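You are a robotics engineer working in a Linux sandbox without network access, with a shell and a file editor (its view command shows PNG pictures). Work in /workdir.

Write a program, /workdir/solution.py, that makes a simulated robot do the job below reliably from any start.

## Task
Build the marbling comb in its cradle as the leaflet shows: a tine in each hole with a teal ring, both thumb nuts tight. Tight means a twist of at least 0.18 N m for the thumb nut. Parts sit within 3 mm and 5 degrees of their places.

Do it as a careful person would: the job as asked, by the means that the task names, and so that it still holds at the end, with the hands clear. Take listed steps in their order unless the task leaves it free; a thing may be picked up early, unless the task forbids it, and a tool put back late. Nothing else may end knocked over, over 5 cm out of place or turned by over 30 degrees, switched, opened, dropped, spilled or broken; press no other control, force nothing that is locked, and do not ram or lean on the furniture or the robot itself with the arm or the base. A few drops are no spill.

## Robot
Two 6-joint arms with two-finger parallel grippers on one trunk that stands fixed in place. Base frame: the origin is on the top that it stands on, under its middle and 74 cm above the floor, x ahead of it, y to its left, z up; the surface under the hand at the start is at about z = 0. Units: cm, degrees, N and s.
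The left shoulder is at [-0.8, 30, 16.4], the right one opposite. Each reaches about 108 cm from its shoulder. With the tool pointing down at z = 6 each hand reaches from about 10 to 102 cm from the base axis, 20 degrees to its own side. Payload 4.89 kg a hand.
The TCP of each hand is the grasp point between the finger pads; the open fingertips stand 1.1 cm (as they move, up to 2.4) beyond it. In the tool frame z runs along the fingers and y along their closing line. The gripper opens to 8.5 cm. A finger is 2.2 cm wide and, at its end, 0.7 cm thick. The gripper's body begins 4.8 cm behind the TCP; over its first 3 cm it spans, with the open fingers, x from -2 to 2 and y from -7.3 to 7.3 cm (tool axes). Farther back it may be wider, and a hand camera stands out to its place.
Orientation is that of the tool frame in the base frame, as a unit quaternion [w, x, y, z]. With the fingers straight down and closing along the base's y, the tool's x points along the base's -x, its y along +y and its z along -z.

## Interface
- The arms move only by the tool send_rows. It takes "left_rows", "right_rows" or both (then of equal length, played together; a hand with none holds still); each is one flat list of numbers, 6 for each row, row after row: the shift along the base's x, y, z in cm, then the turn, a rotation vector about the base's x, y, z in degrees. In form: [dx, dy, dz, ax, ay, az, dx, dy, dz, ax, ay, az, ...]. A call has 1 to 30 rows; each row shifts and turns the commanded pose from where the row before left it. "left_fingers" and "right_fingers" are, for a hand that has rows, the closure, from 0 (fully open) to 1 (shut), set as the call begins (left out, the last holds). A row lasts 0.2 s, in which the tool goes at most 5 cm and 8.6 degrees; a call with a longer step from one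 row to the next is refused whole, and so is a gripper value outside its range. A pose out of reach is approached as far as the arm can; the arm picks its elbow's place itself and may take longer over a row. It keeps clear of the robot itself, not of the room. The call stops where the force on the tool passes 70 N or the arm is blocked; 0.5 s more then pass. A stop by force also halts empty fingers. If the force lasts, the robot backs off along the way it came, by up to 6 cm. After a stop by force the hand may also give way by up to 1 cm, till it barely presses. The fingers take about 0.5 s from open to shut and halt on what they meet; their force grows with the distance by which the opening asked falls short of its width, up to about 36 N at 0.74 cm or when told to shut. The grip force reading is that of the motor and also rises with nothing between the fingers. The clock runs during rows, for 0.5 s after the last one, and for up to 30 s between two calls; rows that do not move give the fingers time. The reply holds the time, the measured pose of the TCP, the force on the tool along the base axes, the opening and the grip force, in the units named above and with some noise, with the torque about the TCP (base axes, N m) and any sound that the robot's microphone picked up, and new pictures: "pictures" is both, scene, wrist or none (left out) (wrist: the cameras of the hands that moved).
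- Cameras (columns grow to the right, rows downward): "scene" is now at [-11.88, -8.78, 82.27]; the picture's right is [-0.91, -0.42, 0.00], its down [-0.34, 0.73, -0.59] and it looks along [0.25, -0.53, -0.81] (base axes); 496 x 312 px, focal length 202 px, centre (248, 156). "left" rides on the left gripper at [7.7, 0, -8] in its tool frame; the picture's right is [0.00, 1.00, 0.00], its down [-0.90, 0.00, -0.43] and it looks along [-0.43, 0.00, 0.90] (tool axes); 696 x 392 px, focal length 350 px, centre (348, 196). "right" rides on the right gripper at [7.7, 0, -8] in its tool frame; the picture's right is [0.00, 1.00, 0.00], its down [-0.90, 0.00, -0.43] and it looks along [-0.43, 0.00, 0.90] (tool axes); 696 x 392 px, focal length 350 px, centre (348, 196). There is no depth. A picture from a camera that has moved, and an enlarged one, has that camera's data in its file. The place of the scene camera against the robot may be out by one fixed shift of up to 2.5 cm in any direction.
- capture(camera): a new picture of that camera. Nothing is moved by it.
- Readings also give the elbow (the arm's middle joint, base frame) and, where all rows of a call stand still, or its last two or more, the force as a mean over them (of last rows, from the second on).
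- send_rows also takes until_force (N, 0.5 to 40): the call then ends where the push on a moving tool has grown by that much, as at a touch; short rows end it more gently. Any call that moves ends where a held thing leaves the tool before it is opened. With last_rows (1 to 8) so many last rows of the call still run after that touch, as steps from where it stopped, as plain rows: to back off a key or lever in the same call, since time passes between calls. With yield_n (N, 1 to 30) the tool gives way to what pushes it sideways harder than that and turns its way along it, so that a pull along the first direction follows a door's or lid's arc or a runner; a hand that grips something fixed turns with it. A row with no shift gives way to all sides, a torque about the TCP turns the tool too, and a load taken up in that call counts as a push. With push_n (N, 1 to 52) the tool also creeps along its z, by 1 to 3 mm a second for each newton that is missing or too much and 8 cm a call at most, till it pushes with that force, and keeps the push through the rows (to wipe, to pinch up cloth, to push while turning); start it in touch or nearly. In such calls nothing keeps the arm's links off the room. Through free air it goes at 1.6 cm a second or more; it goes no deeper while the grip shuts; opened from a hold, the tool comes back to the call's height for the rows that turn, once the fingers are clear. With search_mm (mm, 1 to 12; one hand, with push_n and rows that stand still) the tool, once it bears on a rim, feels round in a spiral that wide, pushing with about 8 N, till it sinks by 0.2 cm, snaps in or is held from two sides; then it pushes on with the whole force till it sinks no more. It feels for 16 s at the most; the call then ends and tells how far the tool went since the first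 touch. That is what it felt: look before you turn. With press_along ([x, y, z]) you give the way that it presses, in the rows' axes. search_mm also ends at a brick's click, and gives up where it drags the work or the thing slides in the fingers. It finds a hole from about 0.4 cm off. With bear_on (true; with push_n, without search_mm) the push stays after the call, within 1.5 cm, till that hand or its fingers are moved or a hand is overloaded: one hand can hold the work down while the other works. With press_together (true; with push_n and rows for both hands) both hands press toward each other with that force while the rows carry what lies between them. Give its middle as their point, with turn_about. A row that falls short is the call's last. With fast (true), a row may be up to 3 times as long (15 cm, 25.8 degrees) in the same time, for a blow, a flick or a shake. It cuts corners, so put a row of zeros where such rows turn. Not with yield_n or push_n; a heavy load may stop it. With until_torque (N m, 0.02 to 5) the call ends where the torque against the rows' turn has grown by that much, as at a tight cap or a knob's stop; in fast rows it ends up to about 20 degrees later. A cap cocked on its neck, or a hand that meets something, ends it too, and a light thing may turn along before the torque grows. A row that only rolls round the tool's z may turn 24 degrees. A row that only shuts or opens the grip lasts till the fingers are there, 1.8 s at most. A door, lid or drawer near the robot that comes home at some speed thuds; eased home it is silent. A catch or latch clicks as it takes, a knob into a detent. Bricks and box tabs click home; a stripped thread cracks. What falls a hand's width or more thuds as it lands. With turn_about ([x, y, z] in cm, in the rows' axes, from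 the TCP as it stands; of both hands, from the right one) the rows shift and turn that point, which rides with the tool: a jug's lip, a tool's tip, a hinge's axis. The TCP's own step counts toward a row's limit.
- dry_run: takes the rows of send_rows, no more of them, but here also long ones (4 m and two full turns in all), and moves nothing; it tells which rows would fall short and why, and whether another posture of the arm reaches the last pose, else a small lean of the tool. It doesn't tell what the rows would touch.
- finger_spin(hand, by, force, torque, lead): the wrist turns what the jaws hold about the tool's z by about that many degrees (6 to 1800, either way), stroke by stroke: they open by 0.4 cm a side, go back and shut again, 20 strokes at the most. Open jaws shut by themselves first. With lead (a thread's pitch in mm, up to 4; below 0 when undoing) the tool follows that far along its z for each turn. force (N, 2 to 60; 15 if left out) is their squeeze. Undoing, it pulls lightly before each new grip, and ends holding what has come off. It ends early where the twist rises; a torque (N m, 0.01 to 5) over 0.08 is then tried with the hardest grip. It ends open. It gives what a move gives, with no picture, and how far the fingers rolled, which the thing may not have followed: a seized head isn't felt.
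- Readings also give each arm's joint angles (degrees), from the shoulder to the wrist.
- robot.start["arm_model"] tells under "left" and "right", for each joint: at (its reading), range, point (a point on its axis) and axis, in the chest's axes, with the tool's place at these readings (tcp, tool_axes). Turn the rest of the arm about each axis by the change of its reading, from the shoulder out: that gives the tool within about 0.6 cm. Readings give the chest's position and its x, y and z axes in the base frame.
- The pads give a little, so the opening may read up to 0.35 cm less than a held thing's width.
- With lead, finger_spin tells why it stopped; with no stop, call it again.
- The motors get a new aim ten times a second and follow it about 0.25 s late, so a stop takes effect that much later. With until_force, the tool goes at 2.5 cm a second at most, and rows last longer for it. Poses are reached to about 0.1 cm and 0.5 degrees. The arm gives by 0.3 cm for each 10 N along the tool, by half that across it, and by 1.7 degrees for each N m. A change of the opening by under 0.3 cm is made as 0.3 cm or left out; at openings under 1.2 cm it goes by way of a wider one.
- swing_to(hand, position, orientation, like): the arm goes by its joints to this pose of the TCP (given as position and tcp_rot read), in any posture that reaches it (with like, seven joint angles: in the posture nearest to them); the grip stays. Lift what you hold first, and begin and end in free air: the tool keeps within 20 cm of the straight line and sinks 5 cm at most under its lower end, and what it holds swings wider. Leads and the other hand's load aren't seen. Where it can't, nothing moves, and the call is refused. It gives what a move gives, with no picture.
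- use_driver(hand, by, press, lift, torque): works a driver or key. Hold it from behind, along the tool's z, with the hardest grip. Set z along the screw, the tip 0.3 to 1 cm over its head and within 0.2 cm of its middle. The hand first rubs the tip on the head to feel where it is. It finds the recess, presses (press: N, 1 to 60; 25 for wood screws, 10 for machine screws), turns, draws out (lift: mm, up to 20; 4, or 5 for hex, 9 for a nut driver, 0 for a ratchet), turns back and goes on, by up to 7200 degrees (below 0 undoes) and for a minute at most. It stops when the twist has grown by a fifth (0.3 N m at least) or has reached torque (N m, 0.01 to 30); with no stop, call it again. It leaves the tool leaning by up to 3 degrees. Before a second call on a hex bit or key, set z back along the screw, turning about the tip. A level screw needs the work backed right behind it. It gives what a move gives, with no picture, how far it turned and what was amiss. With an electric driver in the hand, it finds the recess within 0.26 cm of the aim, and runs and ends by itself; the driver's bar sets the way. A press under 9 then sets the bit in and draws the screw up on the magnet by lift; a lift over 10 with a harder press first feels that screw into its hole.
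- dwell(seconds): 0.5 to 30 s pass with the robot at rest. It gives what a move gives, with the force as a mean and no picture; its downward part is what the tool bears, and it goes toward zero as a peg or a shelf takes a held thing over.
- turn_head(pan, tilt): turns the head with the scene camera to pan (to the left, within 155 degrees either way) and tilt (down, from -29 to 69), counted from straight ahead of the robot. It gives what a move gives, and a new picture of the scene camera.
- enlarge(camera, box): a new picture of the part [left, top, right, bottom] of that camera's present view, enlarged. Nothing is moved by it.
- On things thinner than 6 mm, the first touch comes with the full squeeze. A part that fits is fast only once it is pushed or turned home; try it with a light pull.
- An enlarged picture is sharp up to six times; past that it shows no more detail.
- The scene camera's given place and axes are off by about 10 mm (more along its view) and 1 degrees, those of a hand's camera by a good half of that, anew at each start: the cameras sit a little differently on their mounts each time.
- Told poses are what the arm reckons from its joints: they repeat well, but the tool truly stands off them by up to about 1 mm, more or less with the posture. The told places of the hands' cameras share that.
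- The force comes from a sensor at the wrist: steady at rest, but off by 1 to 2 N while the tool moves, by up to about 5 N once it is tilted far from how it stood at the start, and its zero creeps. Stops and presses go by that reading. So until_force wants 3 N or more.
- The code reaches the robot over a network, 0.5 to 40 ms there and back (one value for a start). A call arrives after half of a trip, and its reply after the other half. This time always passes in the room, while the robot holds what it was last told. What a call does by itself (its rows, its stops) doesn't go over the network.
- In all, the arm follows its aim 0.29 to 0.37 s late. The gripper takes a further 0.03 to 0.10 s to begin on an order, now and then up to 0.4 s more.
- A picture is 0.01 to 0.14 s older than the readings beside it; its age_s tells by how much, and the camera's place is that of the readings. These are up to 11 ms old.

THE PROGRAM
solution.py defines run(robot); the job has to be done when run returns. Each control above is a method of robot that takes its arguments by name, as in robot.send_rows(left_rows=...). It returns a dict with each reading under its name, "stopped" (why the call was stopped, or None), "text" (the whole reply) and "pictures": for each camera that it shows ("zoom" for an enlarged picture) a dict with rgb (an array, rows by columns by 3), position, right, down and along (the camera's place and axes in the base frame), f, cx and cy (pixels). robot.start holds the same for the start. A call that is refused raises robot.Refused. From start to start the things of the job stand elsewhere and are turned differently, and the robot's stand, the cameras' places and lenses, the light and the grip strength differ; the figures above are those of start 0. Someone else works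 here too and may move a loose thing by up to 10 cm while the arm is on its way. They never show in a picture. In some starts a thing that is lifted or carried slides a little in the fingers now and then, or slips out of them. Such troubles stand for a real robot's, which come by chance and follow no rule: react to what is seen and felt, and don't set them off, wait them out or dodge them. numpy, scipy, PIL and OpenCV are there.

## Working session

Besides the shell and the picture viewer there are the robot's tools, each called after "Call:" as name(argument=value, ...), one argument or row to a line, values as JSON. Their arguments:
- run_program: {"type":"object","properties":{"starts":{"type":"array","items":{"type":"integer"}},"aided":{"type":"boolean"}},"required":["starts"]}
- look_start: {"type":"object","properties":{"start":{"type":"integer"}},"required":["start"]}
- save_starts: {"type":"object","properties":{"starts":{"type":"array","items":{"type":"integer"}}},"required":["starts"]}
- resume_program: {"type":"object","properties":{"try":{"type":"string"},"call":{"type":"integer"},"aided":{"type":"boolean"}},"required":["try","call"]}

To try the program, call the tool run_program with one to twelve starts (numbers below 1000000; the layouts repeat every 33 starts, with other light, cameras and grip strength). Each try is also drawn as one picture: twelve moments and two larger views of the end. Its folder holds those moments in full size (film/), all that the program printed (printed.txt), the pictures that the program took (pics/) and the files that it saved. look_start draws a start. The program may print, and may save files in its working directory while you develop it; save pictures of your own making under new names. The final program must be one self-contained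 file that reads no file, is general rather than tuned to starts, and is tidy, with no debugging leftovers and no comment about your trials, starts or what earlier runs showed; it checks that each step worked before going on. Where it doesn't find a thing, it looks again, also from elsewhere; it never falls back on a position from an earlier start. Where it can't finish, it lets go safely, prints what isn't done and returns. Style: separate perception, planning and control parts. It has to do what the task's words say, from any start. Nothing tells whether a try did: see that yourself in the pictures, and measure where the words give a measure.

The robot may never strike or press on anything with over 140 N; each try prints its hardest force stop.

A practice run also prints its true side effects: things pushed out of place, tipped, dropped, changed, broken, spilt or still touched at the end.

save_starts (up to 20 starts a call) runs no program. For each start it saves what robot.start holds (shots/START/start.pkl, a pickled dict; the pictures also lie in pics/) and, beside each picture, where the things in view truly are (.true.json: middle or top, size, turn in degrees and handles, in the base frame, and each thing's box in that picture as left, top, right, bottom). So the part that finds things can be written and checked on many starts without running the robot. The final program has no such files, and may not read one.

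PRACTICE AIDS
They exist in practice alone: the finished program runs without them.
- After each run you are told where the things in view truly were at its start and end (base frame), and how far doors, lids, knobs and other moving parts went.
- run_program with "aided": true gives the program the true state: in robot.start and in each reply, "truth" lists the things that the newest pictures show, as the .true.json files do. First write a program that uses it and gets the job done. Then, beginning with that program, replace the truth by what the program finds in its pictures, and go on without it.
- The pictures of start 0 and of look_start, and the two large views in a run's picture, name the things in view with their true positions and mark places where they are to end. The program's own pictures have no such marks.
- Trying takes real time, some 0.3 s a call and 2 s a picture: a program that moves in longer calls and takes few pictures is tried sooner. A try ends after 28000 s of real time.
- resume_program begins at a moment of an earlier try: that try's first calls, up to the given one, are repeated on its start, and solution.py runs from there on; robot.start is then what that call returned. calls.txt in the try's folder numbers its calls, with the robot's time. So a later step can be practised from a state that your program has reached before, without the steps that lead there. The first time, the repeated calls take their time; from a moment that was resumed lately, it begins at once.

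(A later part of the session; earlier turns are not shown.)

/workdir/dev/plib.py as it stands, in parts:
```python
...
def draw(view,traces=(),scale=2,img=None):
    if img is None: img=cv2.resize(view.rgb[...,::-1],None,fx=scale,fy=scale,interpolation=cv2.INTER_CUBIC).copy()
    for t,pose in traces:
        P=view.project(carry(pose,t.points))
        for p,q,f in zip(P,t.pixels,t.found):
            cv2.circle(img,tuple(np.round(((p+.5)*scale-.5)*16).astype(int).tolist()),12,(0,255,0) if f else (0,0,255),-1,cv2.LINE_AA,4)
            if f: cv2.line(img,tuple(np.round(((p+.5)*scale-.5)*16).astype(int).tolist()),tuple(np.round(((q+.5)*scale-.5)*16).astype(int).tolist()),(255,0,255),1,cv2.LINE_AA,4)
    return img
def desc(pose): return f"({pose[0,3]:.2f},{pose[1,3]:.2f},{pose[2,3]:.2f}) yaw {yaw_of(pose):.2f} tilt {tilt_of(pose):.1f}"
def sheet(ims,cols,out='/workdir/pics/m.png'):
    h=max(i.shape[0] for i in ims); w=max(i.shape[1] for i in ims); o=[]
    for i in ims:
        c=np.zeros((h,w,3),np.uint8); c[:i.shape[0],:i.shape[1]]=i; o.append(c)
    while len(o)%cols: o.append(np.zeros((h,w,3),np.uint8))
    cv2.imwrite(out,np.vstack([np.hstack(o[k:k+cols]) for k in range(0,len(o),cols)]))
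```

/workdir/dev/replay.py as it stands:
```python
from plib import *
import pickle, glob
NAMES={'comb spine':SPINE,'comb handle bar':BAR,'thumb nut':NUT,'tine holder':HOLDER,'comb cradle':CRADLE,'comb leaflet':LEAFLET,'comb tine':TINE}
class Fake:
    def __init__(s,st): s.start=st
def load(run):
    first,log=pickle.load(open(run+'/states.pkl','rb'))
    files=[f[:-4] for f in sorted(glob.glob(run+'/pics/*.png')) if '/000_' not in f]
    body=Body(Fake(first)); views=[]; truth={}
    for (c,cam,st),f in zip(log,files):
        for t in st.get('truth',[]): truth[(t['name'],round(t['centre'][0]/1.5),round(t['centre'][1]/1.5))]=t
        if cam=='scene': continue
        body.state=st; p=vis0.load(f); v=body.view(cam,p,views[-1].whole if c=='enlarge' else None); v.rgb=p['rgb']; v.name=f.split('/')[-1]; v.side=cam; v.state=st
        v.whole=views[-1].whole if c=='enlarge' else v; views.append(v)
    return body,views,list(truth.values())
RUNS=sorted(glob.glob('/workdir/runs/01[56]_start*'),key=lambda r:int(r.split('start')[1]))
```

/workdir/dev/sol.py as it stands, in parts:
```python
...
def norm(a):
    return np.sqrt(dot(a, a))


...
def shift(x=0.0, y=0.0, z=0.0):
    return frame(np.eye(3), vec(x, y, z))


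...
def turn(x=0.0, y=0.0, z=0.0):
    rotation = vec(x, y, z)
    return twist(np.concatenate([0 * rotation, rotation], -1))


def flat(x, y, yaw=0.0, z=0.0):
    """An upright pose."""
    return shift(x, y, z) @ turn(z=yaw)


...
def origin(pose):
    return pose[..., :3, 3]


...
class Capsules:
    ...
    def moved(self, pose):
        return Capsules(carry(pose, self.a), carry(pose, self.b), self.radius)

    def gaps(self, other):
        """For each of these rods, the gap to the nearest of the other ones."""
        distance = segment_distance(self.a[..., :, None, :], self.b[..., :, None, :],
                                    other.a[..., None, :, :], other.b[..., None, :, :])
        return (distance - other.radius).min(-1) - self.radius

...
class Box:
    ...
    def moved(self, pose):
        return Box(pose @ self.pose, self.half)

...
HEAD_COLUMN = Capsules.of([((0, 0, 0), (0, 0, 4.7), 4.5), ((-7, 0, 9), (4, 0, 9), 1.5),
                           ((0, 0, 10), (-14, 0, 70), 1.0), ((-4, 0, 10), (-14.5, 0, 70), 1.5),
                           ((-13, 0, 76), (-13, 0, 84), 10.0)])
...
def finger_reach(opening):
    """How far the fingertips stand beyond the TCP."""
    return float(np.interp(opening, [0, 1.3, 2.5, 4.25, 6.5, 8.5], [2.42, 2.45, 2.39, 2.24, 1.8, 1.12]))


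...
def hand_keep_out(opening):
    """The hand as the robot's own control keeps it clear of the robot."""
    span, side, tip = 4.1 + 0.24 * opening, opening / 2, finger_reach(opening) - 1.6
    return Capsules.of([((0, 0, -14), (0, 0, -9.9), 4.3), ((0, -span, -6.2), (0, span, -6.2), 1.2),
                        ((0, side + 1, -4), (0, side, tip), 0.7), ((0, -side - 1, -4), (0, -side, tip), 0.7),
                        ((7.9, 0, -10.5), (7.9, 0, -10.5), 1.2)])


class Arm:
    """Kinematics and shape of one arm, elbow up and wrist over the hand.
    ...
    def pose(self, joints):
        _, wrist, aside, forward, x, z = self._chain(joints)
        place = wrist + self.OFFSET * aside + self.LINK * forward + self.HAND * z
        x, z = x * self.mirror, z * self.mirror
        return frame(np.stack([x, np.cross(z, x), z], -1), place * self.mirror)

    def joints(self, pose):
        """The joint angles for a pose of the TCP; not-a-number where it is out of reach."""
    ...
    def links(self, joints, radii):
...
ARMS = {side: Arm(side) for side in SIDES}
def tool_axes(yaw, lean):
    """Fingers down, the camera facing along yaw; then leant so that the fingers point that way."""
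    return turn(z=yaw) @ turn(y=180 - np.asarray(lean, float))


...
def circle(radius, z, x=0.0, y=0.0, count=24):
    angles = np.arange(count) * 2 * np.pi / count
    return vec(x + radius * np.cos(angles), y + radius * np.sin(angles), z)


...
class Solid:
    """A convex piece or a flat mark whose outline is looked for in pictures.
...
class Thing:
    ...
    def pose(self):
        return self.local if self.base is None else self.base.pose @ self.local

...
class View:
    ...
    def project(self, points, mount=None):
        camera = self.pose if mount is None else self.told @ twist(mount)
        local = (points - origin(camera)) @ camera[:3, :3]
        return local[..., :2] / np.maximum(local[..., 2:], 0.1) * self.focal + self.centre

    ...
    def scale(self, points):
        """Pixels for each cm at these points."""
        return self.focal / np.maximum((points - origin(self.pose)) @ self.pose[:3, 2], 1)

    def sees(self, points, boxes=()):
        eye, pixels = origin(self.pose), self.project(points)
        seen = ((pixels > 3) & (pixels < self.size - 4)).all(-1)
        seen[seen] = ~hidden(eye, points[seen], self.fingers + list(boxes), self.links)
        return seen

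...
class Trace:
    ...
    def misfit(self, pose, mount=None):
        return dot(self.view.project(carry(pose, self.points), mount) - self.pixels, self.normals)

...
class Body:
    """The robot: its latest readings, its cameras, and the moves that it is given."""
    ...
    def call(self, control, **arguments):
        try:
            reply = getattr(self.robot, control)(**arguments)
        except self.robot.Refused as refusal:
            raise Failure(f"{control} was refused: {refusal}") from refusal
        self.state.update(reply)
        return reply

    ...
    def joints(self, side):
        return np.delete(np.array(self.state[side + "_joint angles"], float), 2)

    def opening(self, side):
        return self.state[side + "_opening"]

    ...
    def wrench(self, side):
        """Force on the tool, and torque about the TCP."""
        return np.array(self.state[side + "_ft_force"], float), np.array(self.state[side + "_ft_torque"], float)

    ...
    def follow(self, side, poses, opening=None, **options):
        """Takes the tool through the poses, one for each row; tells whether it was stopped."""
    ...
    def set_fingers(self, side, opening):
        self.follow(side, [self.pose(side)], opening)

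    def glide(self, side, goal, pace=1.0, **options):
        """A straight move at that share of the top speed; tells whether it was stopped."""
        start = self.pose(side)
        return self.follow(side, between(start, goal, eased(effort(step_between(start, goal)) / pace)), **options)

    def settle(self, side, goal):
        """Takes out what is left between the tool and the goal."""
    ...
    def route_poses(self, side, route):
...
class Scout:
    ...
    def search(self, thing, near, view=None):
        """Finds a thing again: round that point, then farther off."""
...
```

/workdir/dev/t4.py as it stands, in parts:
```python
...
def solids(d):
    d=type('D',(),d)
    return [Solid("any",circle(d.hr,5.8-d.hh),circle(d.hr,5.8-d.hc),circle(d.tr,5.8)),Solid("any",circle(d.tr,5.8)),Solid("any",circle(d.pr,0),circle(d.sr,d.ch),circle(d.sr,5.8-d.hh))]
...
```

```bash
cd /workdir/dev; grep -n "TRUE_RADII\|KEEP_OUT_RADII" parts/* | cut -c1-190; python3 - <<'E'
import json,glob
for s in range(33):
    T={}
    for f in glob.glob(f'/workdir/shots/{s}/pics/*.true.json'):
        d=json.load(open(f)); d=d if isinstance(d,list) else d.get('things',d)
        for t in d:
            if any(k in t['name'] for k in('holder','handle','nut','spine','comb leaf')):
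                c=t.get('centre') or t.get('middle'); T[(t['name'][-6:],round(c[0]),round(c[1]))]=round(t['yaw'])
    print(s,' '.join(f"{n}({x},{y},{a})" for (n,x,y),a in sorted(T.items())))
E
```

```text
parts/20_robot.py:62:    TRUE_RADII = np.array([7.6, 6.0, 6.0, 5.0, 6.0, 4.0, 4.2, 4.2, 4.2])
parts/20_robot.py:63:    KEEP_OUT_RADII = np.array([9.5, 6.3, 7.3, 5.0, 6.9, 3.8, 5.4, 3.9, 4.3])
parts/50_planning.py:94:        tool, links = arm.pose(joints), arm.links(joints, arm.KEEP_OUT_RADII)
parts/50_planning.py:97:        rest_of_robot = (HEAD_COLUMN + ARMS[other].links(idle, arm.KEEP_OUT_RADII)
parts/50_planning.py:101:        links = arm.links(joints, arm.TRUE_RADII)
parts/50_planning.py:107:            robot = links[arm.ROOT] + ARMS[other].links(idle, arm.TRUE_RADII) + HEAD_COLUMN
parts/50_planning.py:186:            busy = (working.links(joints, arm.KEEP_OUT_RADII)[arm.MOVING]
parts/50_planning.py:190:            gaps = [np.minimum(busy.gaps(arm.links(rest, arm.KEEP_OUT_RADII)
parts/50_planning.py:198:        links = arm.links(TUCKED[0] + np.outer(headings, np.eye(6)[0]), arm.TRUE_RADII)
parts/50_planning.py:233:            in_the_way = HEAD_COLUMN + other.links(idle, arm.TRUE_RADII) + hand_shape(4)[8:].moved(other.pose(idle))
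parts/50_planning.py:235:                links = in_the_way + arm.links(joints[k], arm.TRUE_RADII)[arm.ROOT]
parts/60_control.py:46:        links = (HEAD_COLUMN + arm.links(self.joints(side), arm.TRUE_RADII)[arm.ROOT]
parts/60_control.py:47:                 + ARMS[other].links(self.joints(other), arm.TRUE_RADII)
0  spine(26,-26,168) eaflet(56,-43,-84) holder(34,-80,-81) le bar(22,-66,-2) mb nut(36,-46,-63)
1  spine(23,-18,179) eaflet(53,-39,-94) holder(25,-68,-52) holder(30,-8,-59) le bar(35,-66,92) mb nut(16,-8,-101) mb nut(32,-36,-18) ow tie(28,10,3) ow tie(34,10,8)
2  spine(28,-21,-19) holder(27,-4,-128) holder(32,-75,-74) le bar(17,-60,-24) mb nut(36,-55,-70) mb nut(49,-12,134) ow tie(18,10,4) ow tie(23,10,-6) ow tie(28,10,3) ow tie(34,10,8)
3  spine(34,-31,91) holder(23,-78,-122) le bar(15,-61,-37) mb nut(36,-2,101) mb nut(42,-80,-145) ow tie(34,10,8)
4  spine(27,-16,14) eaflet(53,-27,-96) holder(21,-2,-86) holder(22,-66,-65) le bar(53,-68,-123) mb nut(31,-54,147) mb nut(32,-2,-112) ow tie(28,14,3) ow tie(34,14,8)
5  spine(26,-23,-10) holder(24,-10,-101) holder(34,-73,-109) le bar(35,-41,-87) mb nut(29,-57,161) mb nut(33,-6,-69) ow tie(18,10,4) ow tie(28,10,3) ow tie(34,10,8)
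6  spine(15,-20,-173) eaflet(54,-37,-93) le bar(38,-46,97) mb nut(28,-76,-172) mb nut(40,-28,120) ow tie(28,10,3) ow tie(34,10,8)
7  spine(33,-44,111) eaflet(54,-28,-89) holder(30,-67,-103) holder(34,-9,-82) le bar(13,-71,128) mb nut(38,-23,93) mb nut(41,-68,-62)
8  spine(25,-19,4) eaflet(52,-34,-91) holder(29,-74,-118) holder(30,-6,-77) le bar(29,-62,2) mb nut(40,-70,-9)
9  spine(14,-23,30) holder(14,-77,-70) holder(25,-6,-115) le bar(27,-59,-148) mb nut(22,-75,68) mb nut(30,-36,-126) ow tie(18,10,4)
10  spine(33,-29,-60) eaflet(54,-40,-86) holder(16,-74,-93) holder(19,-7,-115) le bar(30,-55,72) mb nut(27,5,30) mb nut(41,-76,-120)
11  spine(37,-18,-102) eaflet(56,-37,-82) holder(15,-16,-56) holder(25,-73,-67) le bar(32,-49,83) mb nut(24,-18,-112) ow tie(28,10,3) ow tie(34,10,8)
12  spine(29,-21,101) eaflet(54,-44,-95) holder(16,-73,-76) holder(16,-3,-110) le bar(36,-52,-94) mb nut(25,-72,162) mb nut(38,-12,-57)
13  spine(6,-24,-161) holder(15,-78,-56) holder(23,-6,-101) le bar(32,-55,76) mb nut(9,-53,158) mb nut(34,-33,-137) ow tie(18,10,4) ow tie(28,10,3) ow tie(34,10,8)
14  spine(21,-26,-6) eaflet(52,-47,-90) holder(18,-11,-61) le bar(33,-54,87) mb nut(34,-13,-15) mb nut(40,-72,-74) ow tie(23,4,-6) ow tie(28,4,3) ow tie(34,4,8)
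15  spine(31,-32,90) eaflet(55,-29,-81) holder(21,-9,-112) holder(28,-69,-83) le bar(22,-55,-170) mb nut(30,-15,-131) mb nut(36,-64,-166) ow tie(28,14,3) ow tie(34,14,8)
16  spine(20,-20,9) holder(13,-68,-92) holder(29,-8,-58) le bar(42,-82,70) mb nut(28,-61,-3)
17  spine(33,-33,-114) eaflet(53,-41,-88) holder(14,-4,-129) holder(31,-72,-95) le bar(4,-68,-65) mb nut(27,-82,-120) mb nut(47,-14,-130)
18  spine(14,-20,16) eaflet(56,-45,-94) holder(19,-6,-88) holder(26,-73,-73) le bar(26,-60,13) mb nut(17,-75,-138) mb nut(30,-41,55) ow tie(28,10,3) ow tie(34,10,8)
19  spine(14,-28,2) eaflet(52,-37,-92) holder(15,-14,-83) holder(37,-78,-125) le bar(40,-94,17) mb nut(35,-46,33) mb nut(38,-27,131)
20  spine(32,-44,-102) eaflet(50,-36,-90) holder(16,-79,-112) holder(24,-15,-57) le bar(22,-67,179) mb nut(35,-24,-92) mb nut(38,-64,-23) ow tie(23,10,-6) ow tie(28,10,3)
21  spine(24,-18,179) eaflet(48,-36,-87) holder(26,-7,-88) holder(32,-75,-110) le bar(15,-60,-13) mb nut(16,2,29) mb nut(21,-82,64) ow tie(28,10,3) ow tie(34,10,8)
22  spine(34,-33,-59) eaflet(56,-38,-90) holder(17,-70,-83) holder(32,-8,-129) le bar(35,-75,69) mb nut(13,-9,84) ow tie(34,10,8)
23  spine(32,30,-39) eaflet(41,0,-130) holder(38,44,-123) le bar(21,10,16) mb nut(56,35,-155) ow tie(47,58,-41) ow tie(51,54,-51) ow tie(55,50,-42) ow tie(59,46,-37)
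24 holder(16,-78,-111) le bar(18,-64,2)
25  spine(24,-16,-7) eaflet(53,-29,-94) holder(18,-77,-56) le bar(20,-62,19) mb nut(36,-49,112)
26  spine(27,-26,-89) eaflet(50,-31,-82) holder(21,-77,-90) le bar(46,-74,72) mb nut(31,-68,140)
27  spine(32,-39,88) holder(18,-7,-130) holder(32,-78,-64) le bar(30,-63,-7) mb nut(38,-7,101) mb nut(40,-40,-64) ow tie(28,10,3) ow tie(34,10,8)
28  spine(31,-39,-90) eaflet(47,-30,-93) holder(21,-75,-72) holder(26,-9,-100) le bar(48,-68,-58) mb nut(10,-23,129) mb nut(30,-57,35) ow tie(28,10,3) ow tie(34,10,8)
29  spine(14,-20,-176) holder(16,-64,-79) holder(17,-3,-68) le bar(33,-68,82) mb nut(32,-41,33) mb nut(35,-33,-167) ow tie(18,10,4)
30  spine(29,-22,-22) holder(26,-7,-58) holder(29,-76,-110) le bar(30,-56,-117) mb nut(8,-66,-54) mb nut(40,-7,-149)
31  spine(32,-34,-104) eaflet(53,-48,-81) holder(13,-72,-121) le bar(30,-87,-104) mb nut(15,-6,19) mb nut(26,-56,82) ow tie(28,4,3) ow tie(34,4,8)
32  spine(26,-19,26) eaflet(53,-35,-88) holder(18,-65,-61) holder(21,-3,-59) le bar(37,-75,-108) mb nut(29,-37,-31) mb nut(37,-49,93) ow tie(28,10,3) ow tie(34,10,8)
```

```bash
cd /workdir; cat > solution.py <<'E'
import sys; sys.path.insert(0,'/workdir/dev')
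from sol import *
def run(robot):
    np.set_printoptions(suppress=True,precision=1)
    b=Body(robot)
    def goq(q): return b.follow('right',b.route_poses('right',[np.array(q,float)]))
    goq([-20,-15,100,85,90,70])
    for q2,q3,pitch in ((-40,120,0),(-25,110,0),(0,90,0),(20,70,0),(40,50,0),(55,20,-15),(68,12,-20)):
        q=lambda h:[h,q2,q3,q2+q3-pitch,90,70]
        goq(q(-25)); goq(q(-41)); out=[]
        for h in np.arange(-42,-64,-0.75):
            b.follow('right',[ARMS['right'].pose(np.array(q(h),float))])
            lean=[l.split('up to')[-1] for l in b.state['text'].split('\n') if 'leant' in l]
            if lean:
                out.append((float(h),float(b.joints('right')[0]),lean[0]))
                if len(out)>1: break
        print(q2,b.joints('right'),out)
        goq(q(-25))
E
```

```text
(no output)
```

Call:
resume_program(
  try="018_start2",
  call=185,
)

```text
start 2: the program ran to its end; ended at 387 s after 97 calls; force stops 0; side effects: none; picture: runs/021_start2/film.png
truly, at the start (base frame, cm): comb spine middle [27.7, -20.9, 2.4], turned -19.0 degrees; comb tine middle [29.5, -1.1, 3.3], turned -126.0 degrees; comb tine middle [30.4, -71.4, 3.3], turned -76.0 degrees; comb tine middle [31.5, -75.3, 3.3], turned -76.0 degrees; comb tine middle [32.7, -79.1, 3.3], turned -76.0 degrees; comb handle bar middle [17.2, -59.6, 1.8], turned -24.0 degrees; thumb nut middle [49.1, -12.3, 0.7], turned 134.0 degrees; thumb nut middle [35.8, -54.7, 0.7], turned -70.0 degrees; tine holder middle [31.6, -75.3, 1.4], turned -74.0 degrees; tine holder middle [27.0, -4.2, 1.4], turned -128.0 degrees; walnut bow tie middle [34.0, 9.5, 0.7], turned 8.0 degrees; walnut bow tie middle [28.5, 9.5, 0.7], turned 3.0 degrees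; walnut bow tie middle [23.0, 9.5, 0.7], turned -6.0 degrees; walnut bow tie middle [17.5, 9.5, 0.7], turned 4.0 degrees; short frame bar middle [23.0, 19.1, 0.9], turned -3.0 degrees
truly, at the end (base frame, cm): thumb nut middle [49.1, -12.3, 0.7], turned 134.0 degrees; frame leaflet middle [51.9, 45.0, 13.3], turned -90.0 degrees; short frame bar middle [23.0, 27.1, 0.9], turned 3.0 degrees; walnut bow tie middle [34.0, 9.5, 0.7], turned 8.0 degrees; short frame bar middle [23.0, 19.1, 0.9], turned -3.0 degrees; walnut bow tie middle [28.5, 9.5, 0.7], turned 3.0 degrees
-40 [-47.4 -39.9 119.8  79.8  89.8  69.9] [(-46.5, -46.6, ' 9 N'), (-47.25, -47.4, ' 29 N')]
-25 [-45.7 -25.2 110.2  85.3  90.   69.9] [(-45.0, -44.9, ' 29 N'), (-45.75, -45.7, ' 43 N')]
0 [-44.1   0.2  89.8  89.7  90.2  70.5] [(-43.5, -43.6, ' 9 N'), (-44.25, -44.1, ' 26 N')]
20 [-46.4  20.1  69.7  89.7  90.1  70.2] [(-45.75, -45.7, ' 36 N'), (-46.5, -46.4, ' 44 N')]
40 [-47.4  39.9  50.2  90.1  89.6  69.7] [(-46.5, -46.5, ' 5 N'), (-47.25, -47.4, ' 31 N')]
55 [-50.2  54.9  20.3  90.3  90.2  69.7] [(-49.5, -49.6, ' 8 N'), (-50.25, -50.2, ' 24 N')]
68 [-63.7  68.3  11.5  99.7  90.3  70.1] [(-54.75, -54.8, ' 4 N')]
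```

```bash
cd /workdir; cat > solution.py <<'E'
import sys; sys.path.insert(0,'/workdir/dev')
from sol import *
def run(robot):
    np.set_printoptions(suppress=True,precision=2)
    b=Body(robot)
    def goq(s,q): return b.follow(s,b.route_poses(s,[np.array(q,float)]))
    H=-10
    goq('right',[-72,0,40,30,90,-72])
    goq('right',[H,0,30,20,90,-72])
    sp=flat(27.7,-20.9,-19)
    grip=shift(7.5,0,0.3+finger_reach(4))@tool_axes(0,0)
    tool=sp@grip
    goq('left',ARMS['left'].joints(shift(z=15)@tool)); b.set_fingers('left',6)
    b.glide('left',tool,0.3); b.settle('left',tool); b.set_fingers('left',0); b.glide('left',shift(z=9)@tool,0.3)
    print(b.opening('left'))
    def place(a,s,ztop):
        return flat(6,-42,H)@shift(a,s,ztop-4.8)@turn(z=90)@shift(10.4,0,0)@grip
    b.glide('left',place(0,32,14),0.5); b.glide('left',place(0,30,6.8),0.3)
    def probe(a,s,z0):
        b.glide('left',place(a,s,6.8),0.3); b.glide('left',place(a,s,z0),0.3); b.settle('left',place(a,s,z0)); b.call('dwell',seconds=0.5)
        t0=b.wrench('left')[1]
        for z in np.arange(z0+.2,14,0.2):
            b.follow('left',[place(a,s,z)])
            d=norm(b.wrench('left')[1]-t0)
            if d>0.17: break
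        r=(a,s,round(float(b.pose('left')[2,3]-grip[2,3]+4.8),2),round(float(d),2))
        b.glide('left',place(a,s,6.8),0.3); return r
    for q2,q3,pts in ((0,30,[(0,18.4,8.2),(0,16,7.2),(0,14,7.0),(0,20,8.6),(0,21.5,9.6),(3,15,7.6),(5,15,8.6),(-3,15,7.6),(-5,15,8.6)]),
                   (80,10,[(0,18.4,9.0),(-1,16,8.0),(-1,14,7.6),(3,15,8.0),(6,15,8.)])):
        b.glide('left',place(0,30,6.8),0.3)
        if q2: 
            b.glide('left',place(-2,27,6.8),0.3)
            route=b.route_poses('right',[np.array([H,q2-10,q3,50,90,-72.]),np.array([H,q2,q3,80,90,-72.])][:1]); b.follow('right',route)
        print(b.joints('right'),[probe(*p) for p in pts])
E
```

```text
(no output)
```

Call:
run_program(
  starts=[2],
)

```text
start 2: the program crashed; ended at 108 s after 89 calls; force stops 0; side effects: none; picture: runs/022_start2/film.png
truly, at the start (base frame, cm): comb spine middle [27.7, -20.9, 2.4], turned -19.0 degrees; comb tine middle [29.5, -1.1, 3.3], turned -126.0 degrees; comb tine middle [30.4, -71.4, 3.3], turned -76.0 degrees; comb tine middle [31.5, -75.3, 3.3], turned -76.0 degrees; comb tine middle [32.7, -79.1, 3.3], turned -76.0 degrees; comb handle bar middle [17.2, -59.6, 1.8], turned -24.0 degrees; thumb nut middle [49.1, -12.3, 0.7], turned 134.0 degrees; thumb nut middle [35.8, -54.7, 0.7], turned -70.0 degrees; tine holder middle [31.6, -75.3, 1.4], turned -74.0 degrees; tine holder middle [27.0, -4.2, 1.4], turned -128.0 degrees; walnut bow tie middle [34.0, 9.5, 0.7], turned 8.0 degrees; walnut bow tie middle [28.5, 9.5, 0.7], turned 3.0 degrees; walnut bow tie middle [23.0, 9.5, 0.7], turned -6.0 degrees; walnut bow tie middle [17.5, 9.5, 0.7], turned 4.0 degrees; short frame bar middle [23.0, 19.1, 0.9], turned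 -3.0 degrees
truly, at the end (base frame, cm): comb spine middle [13.1, -16.3, 2.4], turned 80.0 degrees; comb tine middle [29.5, -1.1, 3.3], turned -126.0 degrees; comb tine middle [27.0, -4.2, 3.3], turned -126.0 degrees; comb tine middle [24.5, -7.3, 3.3], turned -126.0 degrees; thumb nut middle [49.1, -12.3, 0.7], turned 134.0 degrees; tine holder middle [27.0, -4.2, 1.4], turned -128.0 degrees; walnut bow tie middle [17.5, 9.5, 0.7], turned 4.0 degrees; walnut bow tie middle [23.0, 9.5, 0.7], turned -6.0 degrees; walnut bow tie middle [28.5, 9.5, 0.7], turned 3.0 degrees; walnut bow tie middle [34.0, 9.5, 0.7], turned 8.0 degrees; short frame bar middle [23.0, 19.1, 0.9], turned -3.0 degrees; short frame bar middle [23.0, 27.1, 0.9], turned 3.0 degrees
3.99
Traceback (most recent call last):
  File "solution.py", line 34, in run
    print(b.joints('right'),[probe(*p) for p in pts])
                             ~~~~~^^^^
  File "solution.py", line 20, in probe
    b.glide('left',place(a,s,6.8),0.3); b.glide('left',place(a,s,z0),0.3); b.settle('left',place(a,s,z0)); b.call('dwell',seconds=0.5)
    ~~~~~~~^^^^^^^^^^^^^^^^^^^^^^^^^^^
  File "/workdir/dev/sol.py", line 1440, in glide
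    return self.follow(side, between(start, goal, eased(effort(step_between(start, goal)) / pace)), **options)
           ~~~~~~~~~~~^^^^^^^^^^^^^^^^^^^^^^^^^^^^^^^^^^^^^^^^^^^^^^^^^^^^^^^^^^^^^^^^^^^^^^^^^^^^^^^^^^^^^^^^
  File "/workdir/dev/sol.py", line 1429, in follow
    raise Dropped(f"the part slipped from the {side} hand")
sol.Dropped: the part slipped from the left hand
```

```bash
cd /workdir; tail -12 runs/022_start2/calls.txt; cat > /tmp/patch.py <<'E'
s=open('/workdir/solution.py').read()
s=s.replace("        b.glide('left',place(a,s,6.8),0.3); return r","        print(r); b.glide('left',place(a,s,6.8),0.3); return r")
s=s.replace("    H=-10\n","    H=-10\n    _f=b.follow\n    def f(*a,**k):\n        try: return _f(*a,**k)\n        except Dropped: print('DROP',b.state['stopped'],b.pose('left')[:3,3]); raise\n    b.follow=f\n")
s=s.replace("ztop-4.8)","ztop-4.8)").replace("6.8)","6.8)")
open('/workdir/solution.py','w').write(s)
E
python3 /tmp/patch.py
```

```text
78 95.8 s send_rows
79 96.7 s send_rows
80 97.6 s send_rows
81 98.5 s send_rows
82 99.4 s send_rows
83 100.3 s send_rows
84 101.2 s send_rows
85 102.1 s send_rows
86 103.0 s send_rows
87 104.0 s send_rows
88 105.8 s send_rows
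89 107.9 s send_rows
```

View /workdir/runs/022_start2/film.png

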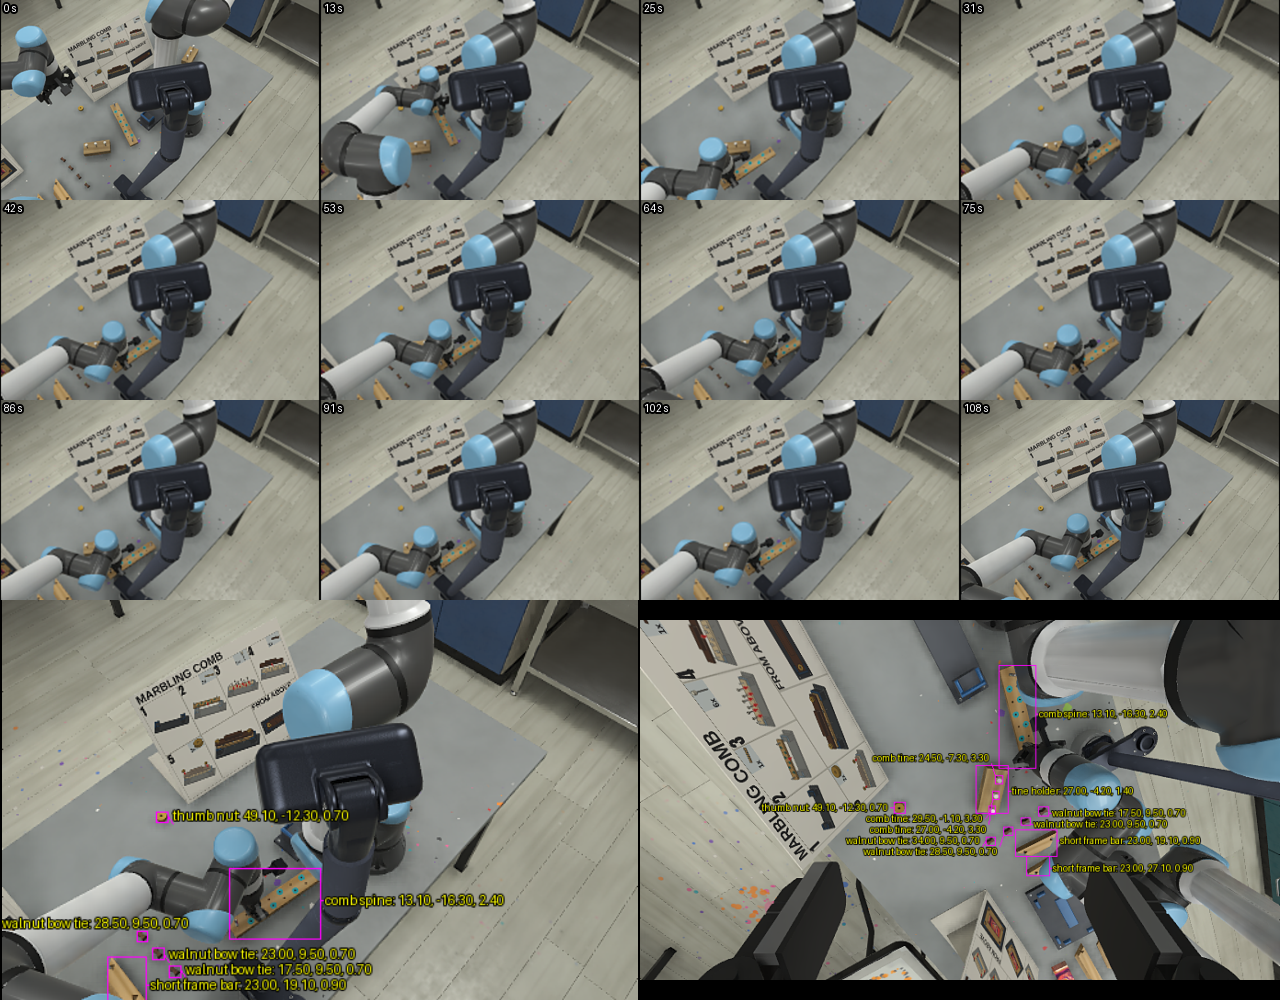

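```bash
cd /workdir; cat > solution.py <<'E'
import sys; sys.path.insert(0,'/workdir/dev')
from sol import *
def run(robot):
    np.set_printoptions(suppress=True,precision=2)
    b=Body(robot)
    def goq(s,q): return b.follow(s,b.route_poses(s,[np.array(q,float)]))
    H=20
    goq('right',[-72,0,40,30,90,-72])
    goq('right',[H,0,30,20,90,-72])
    sp=flat(27.7,-20.9,-19)
    grip=shift(4.5,0,0.05+finger_reach(4))@tool_axes(0,0)
    tool=sp@grip
    goq('left',ARMS['left'].joints(shift(z=15)@tool)); b.set_fingers('left',6)
    b.glide('left',tool,0.3); b.settle('left',tool); b.set_fingers('left',0); b.glide('left',shift(z=9)@tool,0.3)
    print(b.opening('left'))
    def place(a,s,ztop):
        return flat(6,-42,H)@shift(a,s,ztop-4.8)@turn(z=20)@shift(10.4,0,0)@grip
    b.glide('left',place(4,24,13),0.5); b.glide('left',place(4,22,6.3),0.3)
    def probe(a,s,z0,z1):
        b.glide('left',place(a,s,6.3),0.3); b.glide('left',place(a,s,z0),0.3); b.settle('left',place(a,s,z0)); b.call('dwell',seconds=0.5)
        ax=b.pose('left')[:3,1]; t0=b.wrench('left')[1]@ax; out=[]
        for z in np.arange(z0+.25,z1,0.25):
            P=place(a,s,z); b.follow('left',[P,P,P])
            d=b.wrench('left')[1]@ax-t0
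            out.append(f"{b.pose('left')[2,3]-grip[2,3]+4.8:.2f}:{d:.2f}"+('L' if 'leant' in b.state['text'] else ''))
            if abs(d)>0.08: break
        print(a,s,' '.join(out[-4:])); b.glide('left',place(a,s,6.3),0.3)
    for p in [(0,18.4,8.2,10.2),(0,16,7.2,10.2),(0,14,7.0,10.2),(0,12.5,7.0,10.2),(0,20,8.6,12),(3,15,7.6,11),(5,15,8.6,12),(0,21.5,10,14)]: probe(*p)
E
```

```text
(no output)
```

Call:
run_program(
  starts=[2],
)

```text
start 2: the program crashed; ended at 32 s after 17 calls; force stops 0; side effects: comb spine is still touched; picture: runs/023_start2/film.png
truly, at the start (base frame, cm): comb spine middle [27.7, -20.9, 2.4], turned -19.0 degrees; comb tine middle [29.5, -1.1, 3.3], turned -126.0 degrees; comb tine middle [30.4, -71.4, 3.3], turned -76.0 degrees; comb tine middle [31.5, -75.3, 3.3], turned -76.0 degrees; comb tine middle [32.7, -79.1, 3.3], turned -76.0 degrees; comb handle bar middle [17.2, -59.6, 1.8], turned -24.0 degrees; thumb nut middle [49.1, -12.3, 0.7], turned 134.0 degrees; thumb nut middle [35.8, -54.7, 0.7], turned -70.0 degrees; tine holder middle [31.6, -75.3, 1.4], turned -74.0 degrees; tine holder middle [27.0, -4.2, 1.4], turned -128.0 degrees; walnut bow tie middle [34.0, 9.5, 0.7], turned 8.0 degrees; walnut bow tie middle [28.5, 9.5, 0.7], turned 3.0 degrees; walnut bow tie middle [23.0, 9.5, 0.7], turned -6.0 degrees; walnut bow tie middle [17.5, 9.5, 0.7], turned 4.0 degrees; short frame bar middle [23.0, 19.1, 0.9], turned -3.0 degrees
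truly, at the end (base frame, cm): comb spine middle [8.0, -17.5, 4.0], turned 40.0 degrees; comb tine middle [29.5, -1.1, 3.3], turned -126.0 degrees; comb tine middle [27.0, -4.2, 3.3], turned -126.0 degrees; comb tine middle [24.5, -7.3, 3.3], turned -126.0 degrees; thumb nut middle [49.1, -12.3, 0.7], turned 134.0 degrees; tine holder middle [27.0, -4.2, 1.4], turned -128.0 degrees; walnut bow tie middle [17.5, 9.5, 0.7], turned 4.0 degrees; walnut bow tie middle [23.0, 9.5, 0.7], turned -6.0 degrees; walnut bow tie middle [28.5, 9.5, 0.7], turned 3.0 degrees; walnut bow tie middle [34.0, 9.5, 0.7], turned 8.0 degrees; short frame bar middle [23.0, 19.1, 0.9], turned -3.0 degrees; short frame bar middle [23.0, 27.1, 0.9], turned 3.0 degrees
3.99
Traceback (most recent call last):
  File "solution.py", line 28, in run
    for p in [(0,18.4,8.2,10.2),(0,16,7.2,10.2),(0,14,7.0,10.2),(0,12.5,7.0,10.2),(0,20,8.6,12),(3,15,7.6,11),(5,15,8.6,12),(0,21.5,10,14)]: probe(*p)
                                                                                                                                             ~~~~~^^^^
  File "solution.py", line 20, in probe
    b.glide('left',place(a,s,6.3),0.3); b.glide('left',place(a,s,z0),0.3); b.settle('left',place(a,s,z0)); b.call('dwell',seconds=0.5)
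                                                                           ~~~~~~~~^^^^^^^^^^^^^^^^^^^^^^
  File "/workdir/dev/sol.py", line 1450, in settle
    raise Failure(f"the {side} hand falls short of its aim")
sol.Failure: the left hand falls short of its aim
```

```bash
cd /workdir; sed -i 's/@tool_axes(0,0)$/@tool_axes(180,0)/; s/grip=shift(4.5/grip=shift(5.5/' solution.py; python3 - <<'E'
import sys; sys.path.insert(0,'/workdir/dev')
from sol import *
np.set_printoptions(suppress=True,precision=1)
grip=shift(5.5,0,0.05+finger_reach(4))@tool_axes(180,0)
print(ARMS['left'].joints(flat(27.7,-20.9,-19)@grip))
for a,s,z in [(0,18.4,8.2),(0,12.5,7),(0,21.5,12)]:
  t=flat(6,-42,20)@shift(a,s,z-4.8)@turn(z=20)@shift(10.4,0,0)@grip
  q=ARMS['left'].joints(t); R=ARMS['right'].links(np.array([20,0,30,20,90,-72.]),Arm.KEEP_OUT_RADII)
  print(q,(hand_keep_out(4).moved(t)+ARMS['left'].links(q,Arm.KEEP_OUT_RADII)[2:]).gaps(R+HEAD_COLUMN))
E
```

```text
[  56.4   39.2   86.3  125.6   90.  -142.6]
[ 70.4  21.8 109.6 131.4  90.  -69.6] [ 5.4  8.9 10.1 10.9 15.6 27.7 17.2 14.1 19.4  7.9  8.3  6.2]
[ 70.4  29.2 100.1 129.2  90.  -69.6] [ 3.5  7.3  9.8  8.7 14.4 27.7 14.4 10.9 20.1 10.7  6.4  4. ]
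[ 70.4  14.9 112.4 127.3  90.  -69.6] [ 7.3  8.1 10.2  9.  15.4 27.7 19.2 16.2 19.5  7.   7.5  9.1]
```

Call:
run_program(
  starts=[2],
)

```text
start 2: the program ran to its end; ended at 122 s after 85 calls; force stops 0; side effects: comb spine is still touched; picture: runs/024_start2/film.png
truly, at the start (base frame, cm): comb spine middle [27.7, -20.9, 2.4], turned -19.0 degrees; comb tine middle [29.5, -1.1, 3.3], turned -126.0 degrees; comb tine middle [30.4, -71.4, 3.3], turned -76.0 degrees; comb tine middle [31.5, -75.3, 3.3], turned -76.0 degrees; comb tine middle [32.7, -79.1, 3.3], turned -76.0 degrees; comb handle bar middle [17.2, -59.6, 1.8], turned -24.0 degrees; thumb nut middle [49.1, -12.3, 0.7], turned 134.0 degrees; thumb nut middle [35.8, -54.7, 0.7], turned -70.0 degrees; tine holder middle [31.6, -75.3, 1.4], turned -74.0 degrees; tine holder middle [27.0, -4.2, 1.4], turned -128.0 degrees; walnut bow tie middle [34.0, 9.5, 0.7], turned 8.0 degrees; walnut bow tie middle [28.5, 9.5, 0.7], turned 3.0 degrees; walnut bow tie middle [23.0, 9.5, 0.7], turned -6.0 degrees; walnut bow tie middle [17.5, 9.5, 0.7], turned 4.0 degrees; short frame bar middle [23.0, 19.1, 0.9], turned -3.0 degrees
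truly, at the end (base frame, cm): comb spine middle [6.6, -15.1, 3.9], turned 40.0 degrees; comb tine middle [29.5, -1.1, 3.3], turned -126.0 degrees; comb tine middle [27.0, -4.2, 3.3], turned -126.0 degrees; comb tine middle [24.5, -7.3, 3.3], turned -126.0 degrees; thumb nut middle [49.1, -12.3, 0.7], turned 134.0 degrees; tine holder middle [27.0, -4.2, 1.4], turned -128.0 degrees; walnut bow tie middle [17.5, 9.5, 0.7], turned 4.0 degrees; walnut bow tie middle [23.0, 9.5, 0.7], turned -6.0 degrees; walnut bow tie middle [28.5, 9.5, 0.7], turned 3.0 degrees; walnut bow tie middle [34.0, 9.5, 0.7], turned 8.0 degrees; short frame bar middle [23.0, 19.1, 0.9], turned -3.0 degrees; short frame bar middle [23.0, 27.1, 0.9], turned 3.0 degrees
3.99
0 18.4 8.44:-0.01 8.70:0.04 8.97:0.03 9.16:0.11
0 16 7.41:0.07 7.66:0.06 7.99:0.12
0 14 7.24:-0.07 7.51:-0.10
0 12.5 7.26:-0.03 7.47:-0.02 7.74:0.03 7.97:0.23
0 20 8.75:-0.10
3 15 7.83:0.08 8.11:0.06 8.37:0.03 8.50:0.29
5 15 8.86:0.10
0 21.5 10.24:-0.07 10.47:-0.04 10.74:-0.01 11.01:-0.09
```

```bash
cd /workdir/dev; cat > t12.py <<'E'
from replay import *
body,views,_=load('/workdir/runs/018_start7')
import re
m=[l for l in open('/workdir/runs/018_start7/printed.txt') if 'mount' in l]
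for l in m:
    s=l.split()[1]; body.mounts[s][:]=np.array(re.search(r'\[(.*)\]',l).group(1).split(),float)
ims=[]
for v in views:
    if v.side!='right' or v.state['time']<385: continue
    p=flat(41.15,-68.6)
    if not v.sees(origin(p)[None]).all() or v.scale(origin(p))<15: continue
    f=fit([v],NUT,p,0.6)
    c=v.project(origin(f.pose)+[0,0,.7]); im=draw(v,[(f.traces[0],f.pose)],4); x,y=(c*4).astype(int)
    print(v.name,round(f.shown,2),desc(f.pose),v.scale(origin(p)).round(1))
    ims.append(im[max(y-200,0):y+200,max(x-200,0):x+200])
sheet(ims[:3]+ims[3:9:2],3)
E
python3 t12.py | head -12
```

```text
325_right 0.71 (41.13,-68.60,0.00) yaw -1.43 tilt 0.0 17.9
327_right 0.7 (41.08,-68.63,0.00) yaw -2.81 tilt 0.0 21.8
359_right 0.7 (41.11,-68.62,0.00) yaw 0.10 tilt 0.0 17.9
361_right 0.66 (41.16,-68.63,0.00) yaw 9.03 tilt 0.0 22.0
393_right 0.67 (41.12,-68.64,0.00) yaw -2.19 tilt 0.0 18.0
425_right 0.72 (41.12,-68.61,0.00) yaw -2.74 tilt 0.0 18.0
427_right 0.7 (41.11,-68.63,0.00) yaw 11.94 tilt 0.0 21.9
459_right 0.63 (41.15,-68.60,0.00) yaw -6.88 tilt 0.0 17.9
465_right 0.72 (41.14,-68.58,0.00) yaw -12.69 tilt 0.0 17.9
496_right 0.7 (41.13,-68.60,0.00) yaw -11.80 tilt 0.0 17.9
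528_right 0.7 (41.11,-68.60,0.00) yaw -11.28 tilt 0.0 17.9
```

View /workdir/pics/m.png

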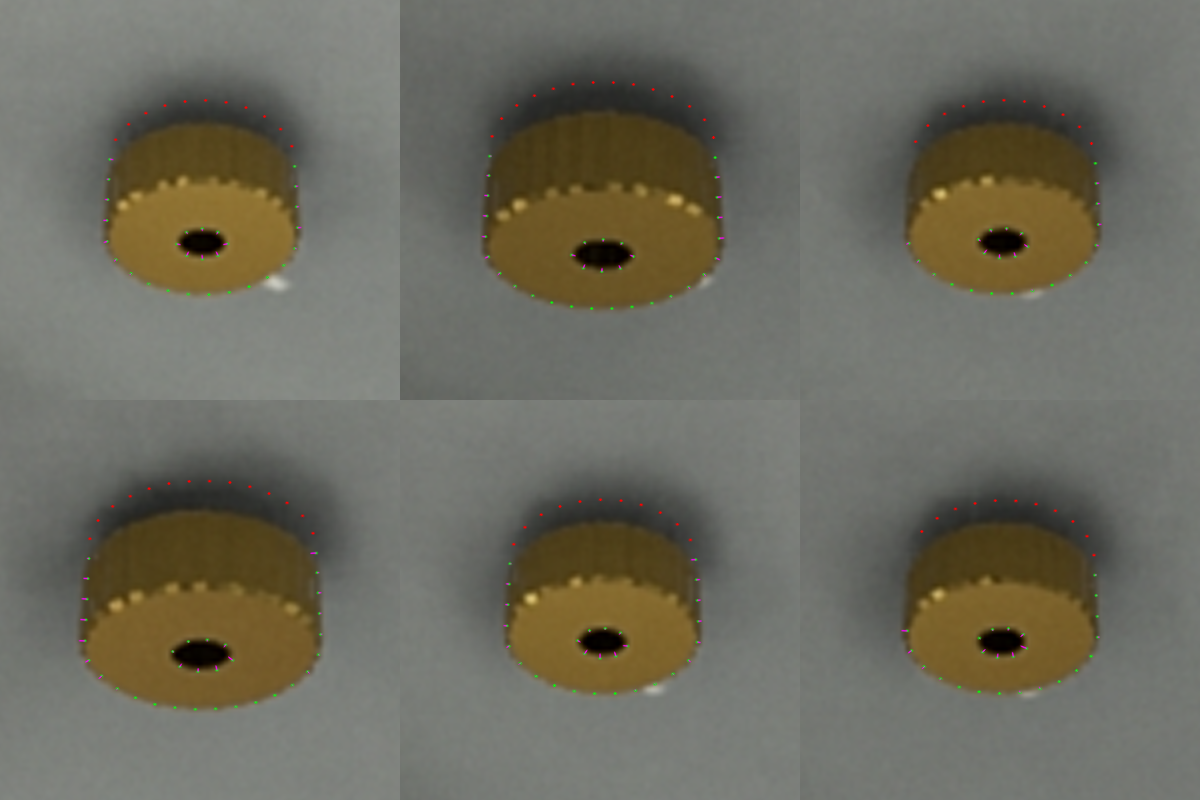

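```bash
cd /workdir/dev; cat >> t12.py <<'E'
for lo in (0.3,0.35,0.4,0.45,0.5):
  for r in (1.27,1.3):
    NUT.solids[0]=Solid("warm",circle(r-.09,lo),circle(r,lo+.1),circle(r,1.3),circle(r-.09,1.4)); o=[]
    for v in views:
        if v.side!='right' or v.state['time']<385 or not v.sees(origin(p)[None]).all() or v.scale(origin(p))<15: continue
        f=fit([v],NUT,p,0.6); t=f.traces[0]; o.append((f.shown,np.sqrt((t.misfit(f.pose)[t.found]**2).mean()),*origin(f.pose)[:2]))
    print(lo,r,np.mean(o,0))
E
python3 t12.py | tail -10; grep -l "lying\|topple" /workdir/dev/*.py; ls /workdir/runs; grep -h "side effects" /workdir/runs/*/printed.txt | head
```

```text
0.3 1.27 [  0.929   0.718  41.112 -68.618]
0.3 1.3 [  0.993   0.547  41.108 -68.621]
0.35 1.27 [  0.946   0.757  41.132 -68.594]
0.35 1.3 [  0.997   0.503  41.127 -68.595]
0.4 1.27 [  0.914   0.894  41.157 -68.569]
0.4 1.3 [  1.      0.569  41.146 -68.567]
0.45 1.27 [  0.758   1.126  41.155 -68.561]
0.45 1.3 [  0.97    0.789  41.162 -68.546]
0.5 1.27 [  0.613   1.33   41.131 -68.599]
0.5 1.3 [  0.81    1.024  41.16  -68.549]
/workdir/dev/sol.py
002_start1
004_start22
005_start22
006_start22
007_start22
008_start22
009_start22
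010_start22
011_start22
012_start22
013_start22
014_start22
015_start0
015_start1
015_start2
015_start3
016_start10
016_start11
016_start12
016_start13
016_start14
016_start23
016_start4
016_start5
016_start6
016_start7
016_start8
016_start9
017_start2
017_start4
018_start2
018_start7
019_start2
020_start2
021_start2
022_start2
023_start2
024_start2
```

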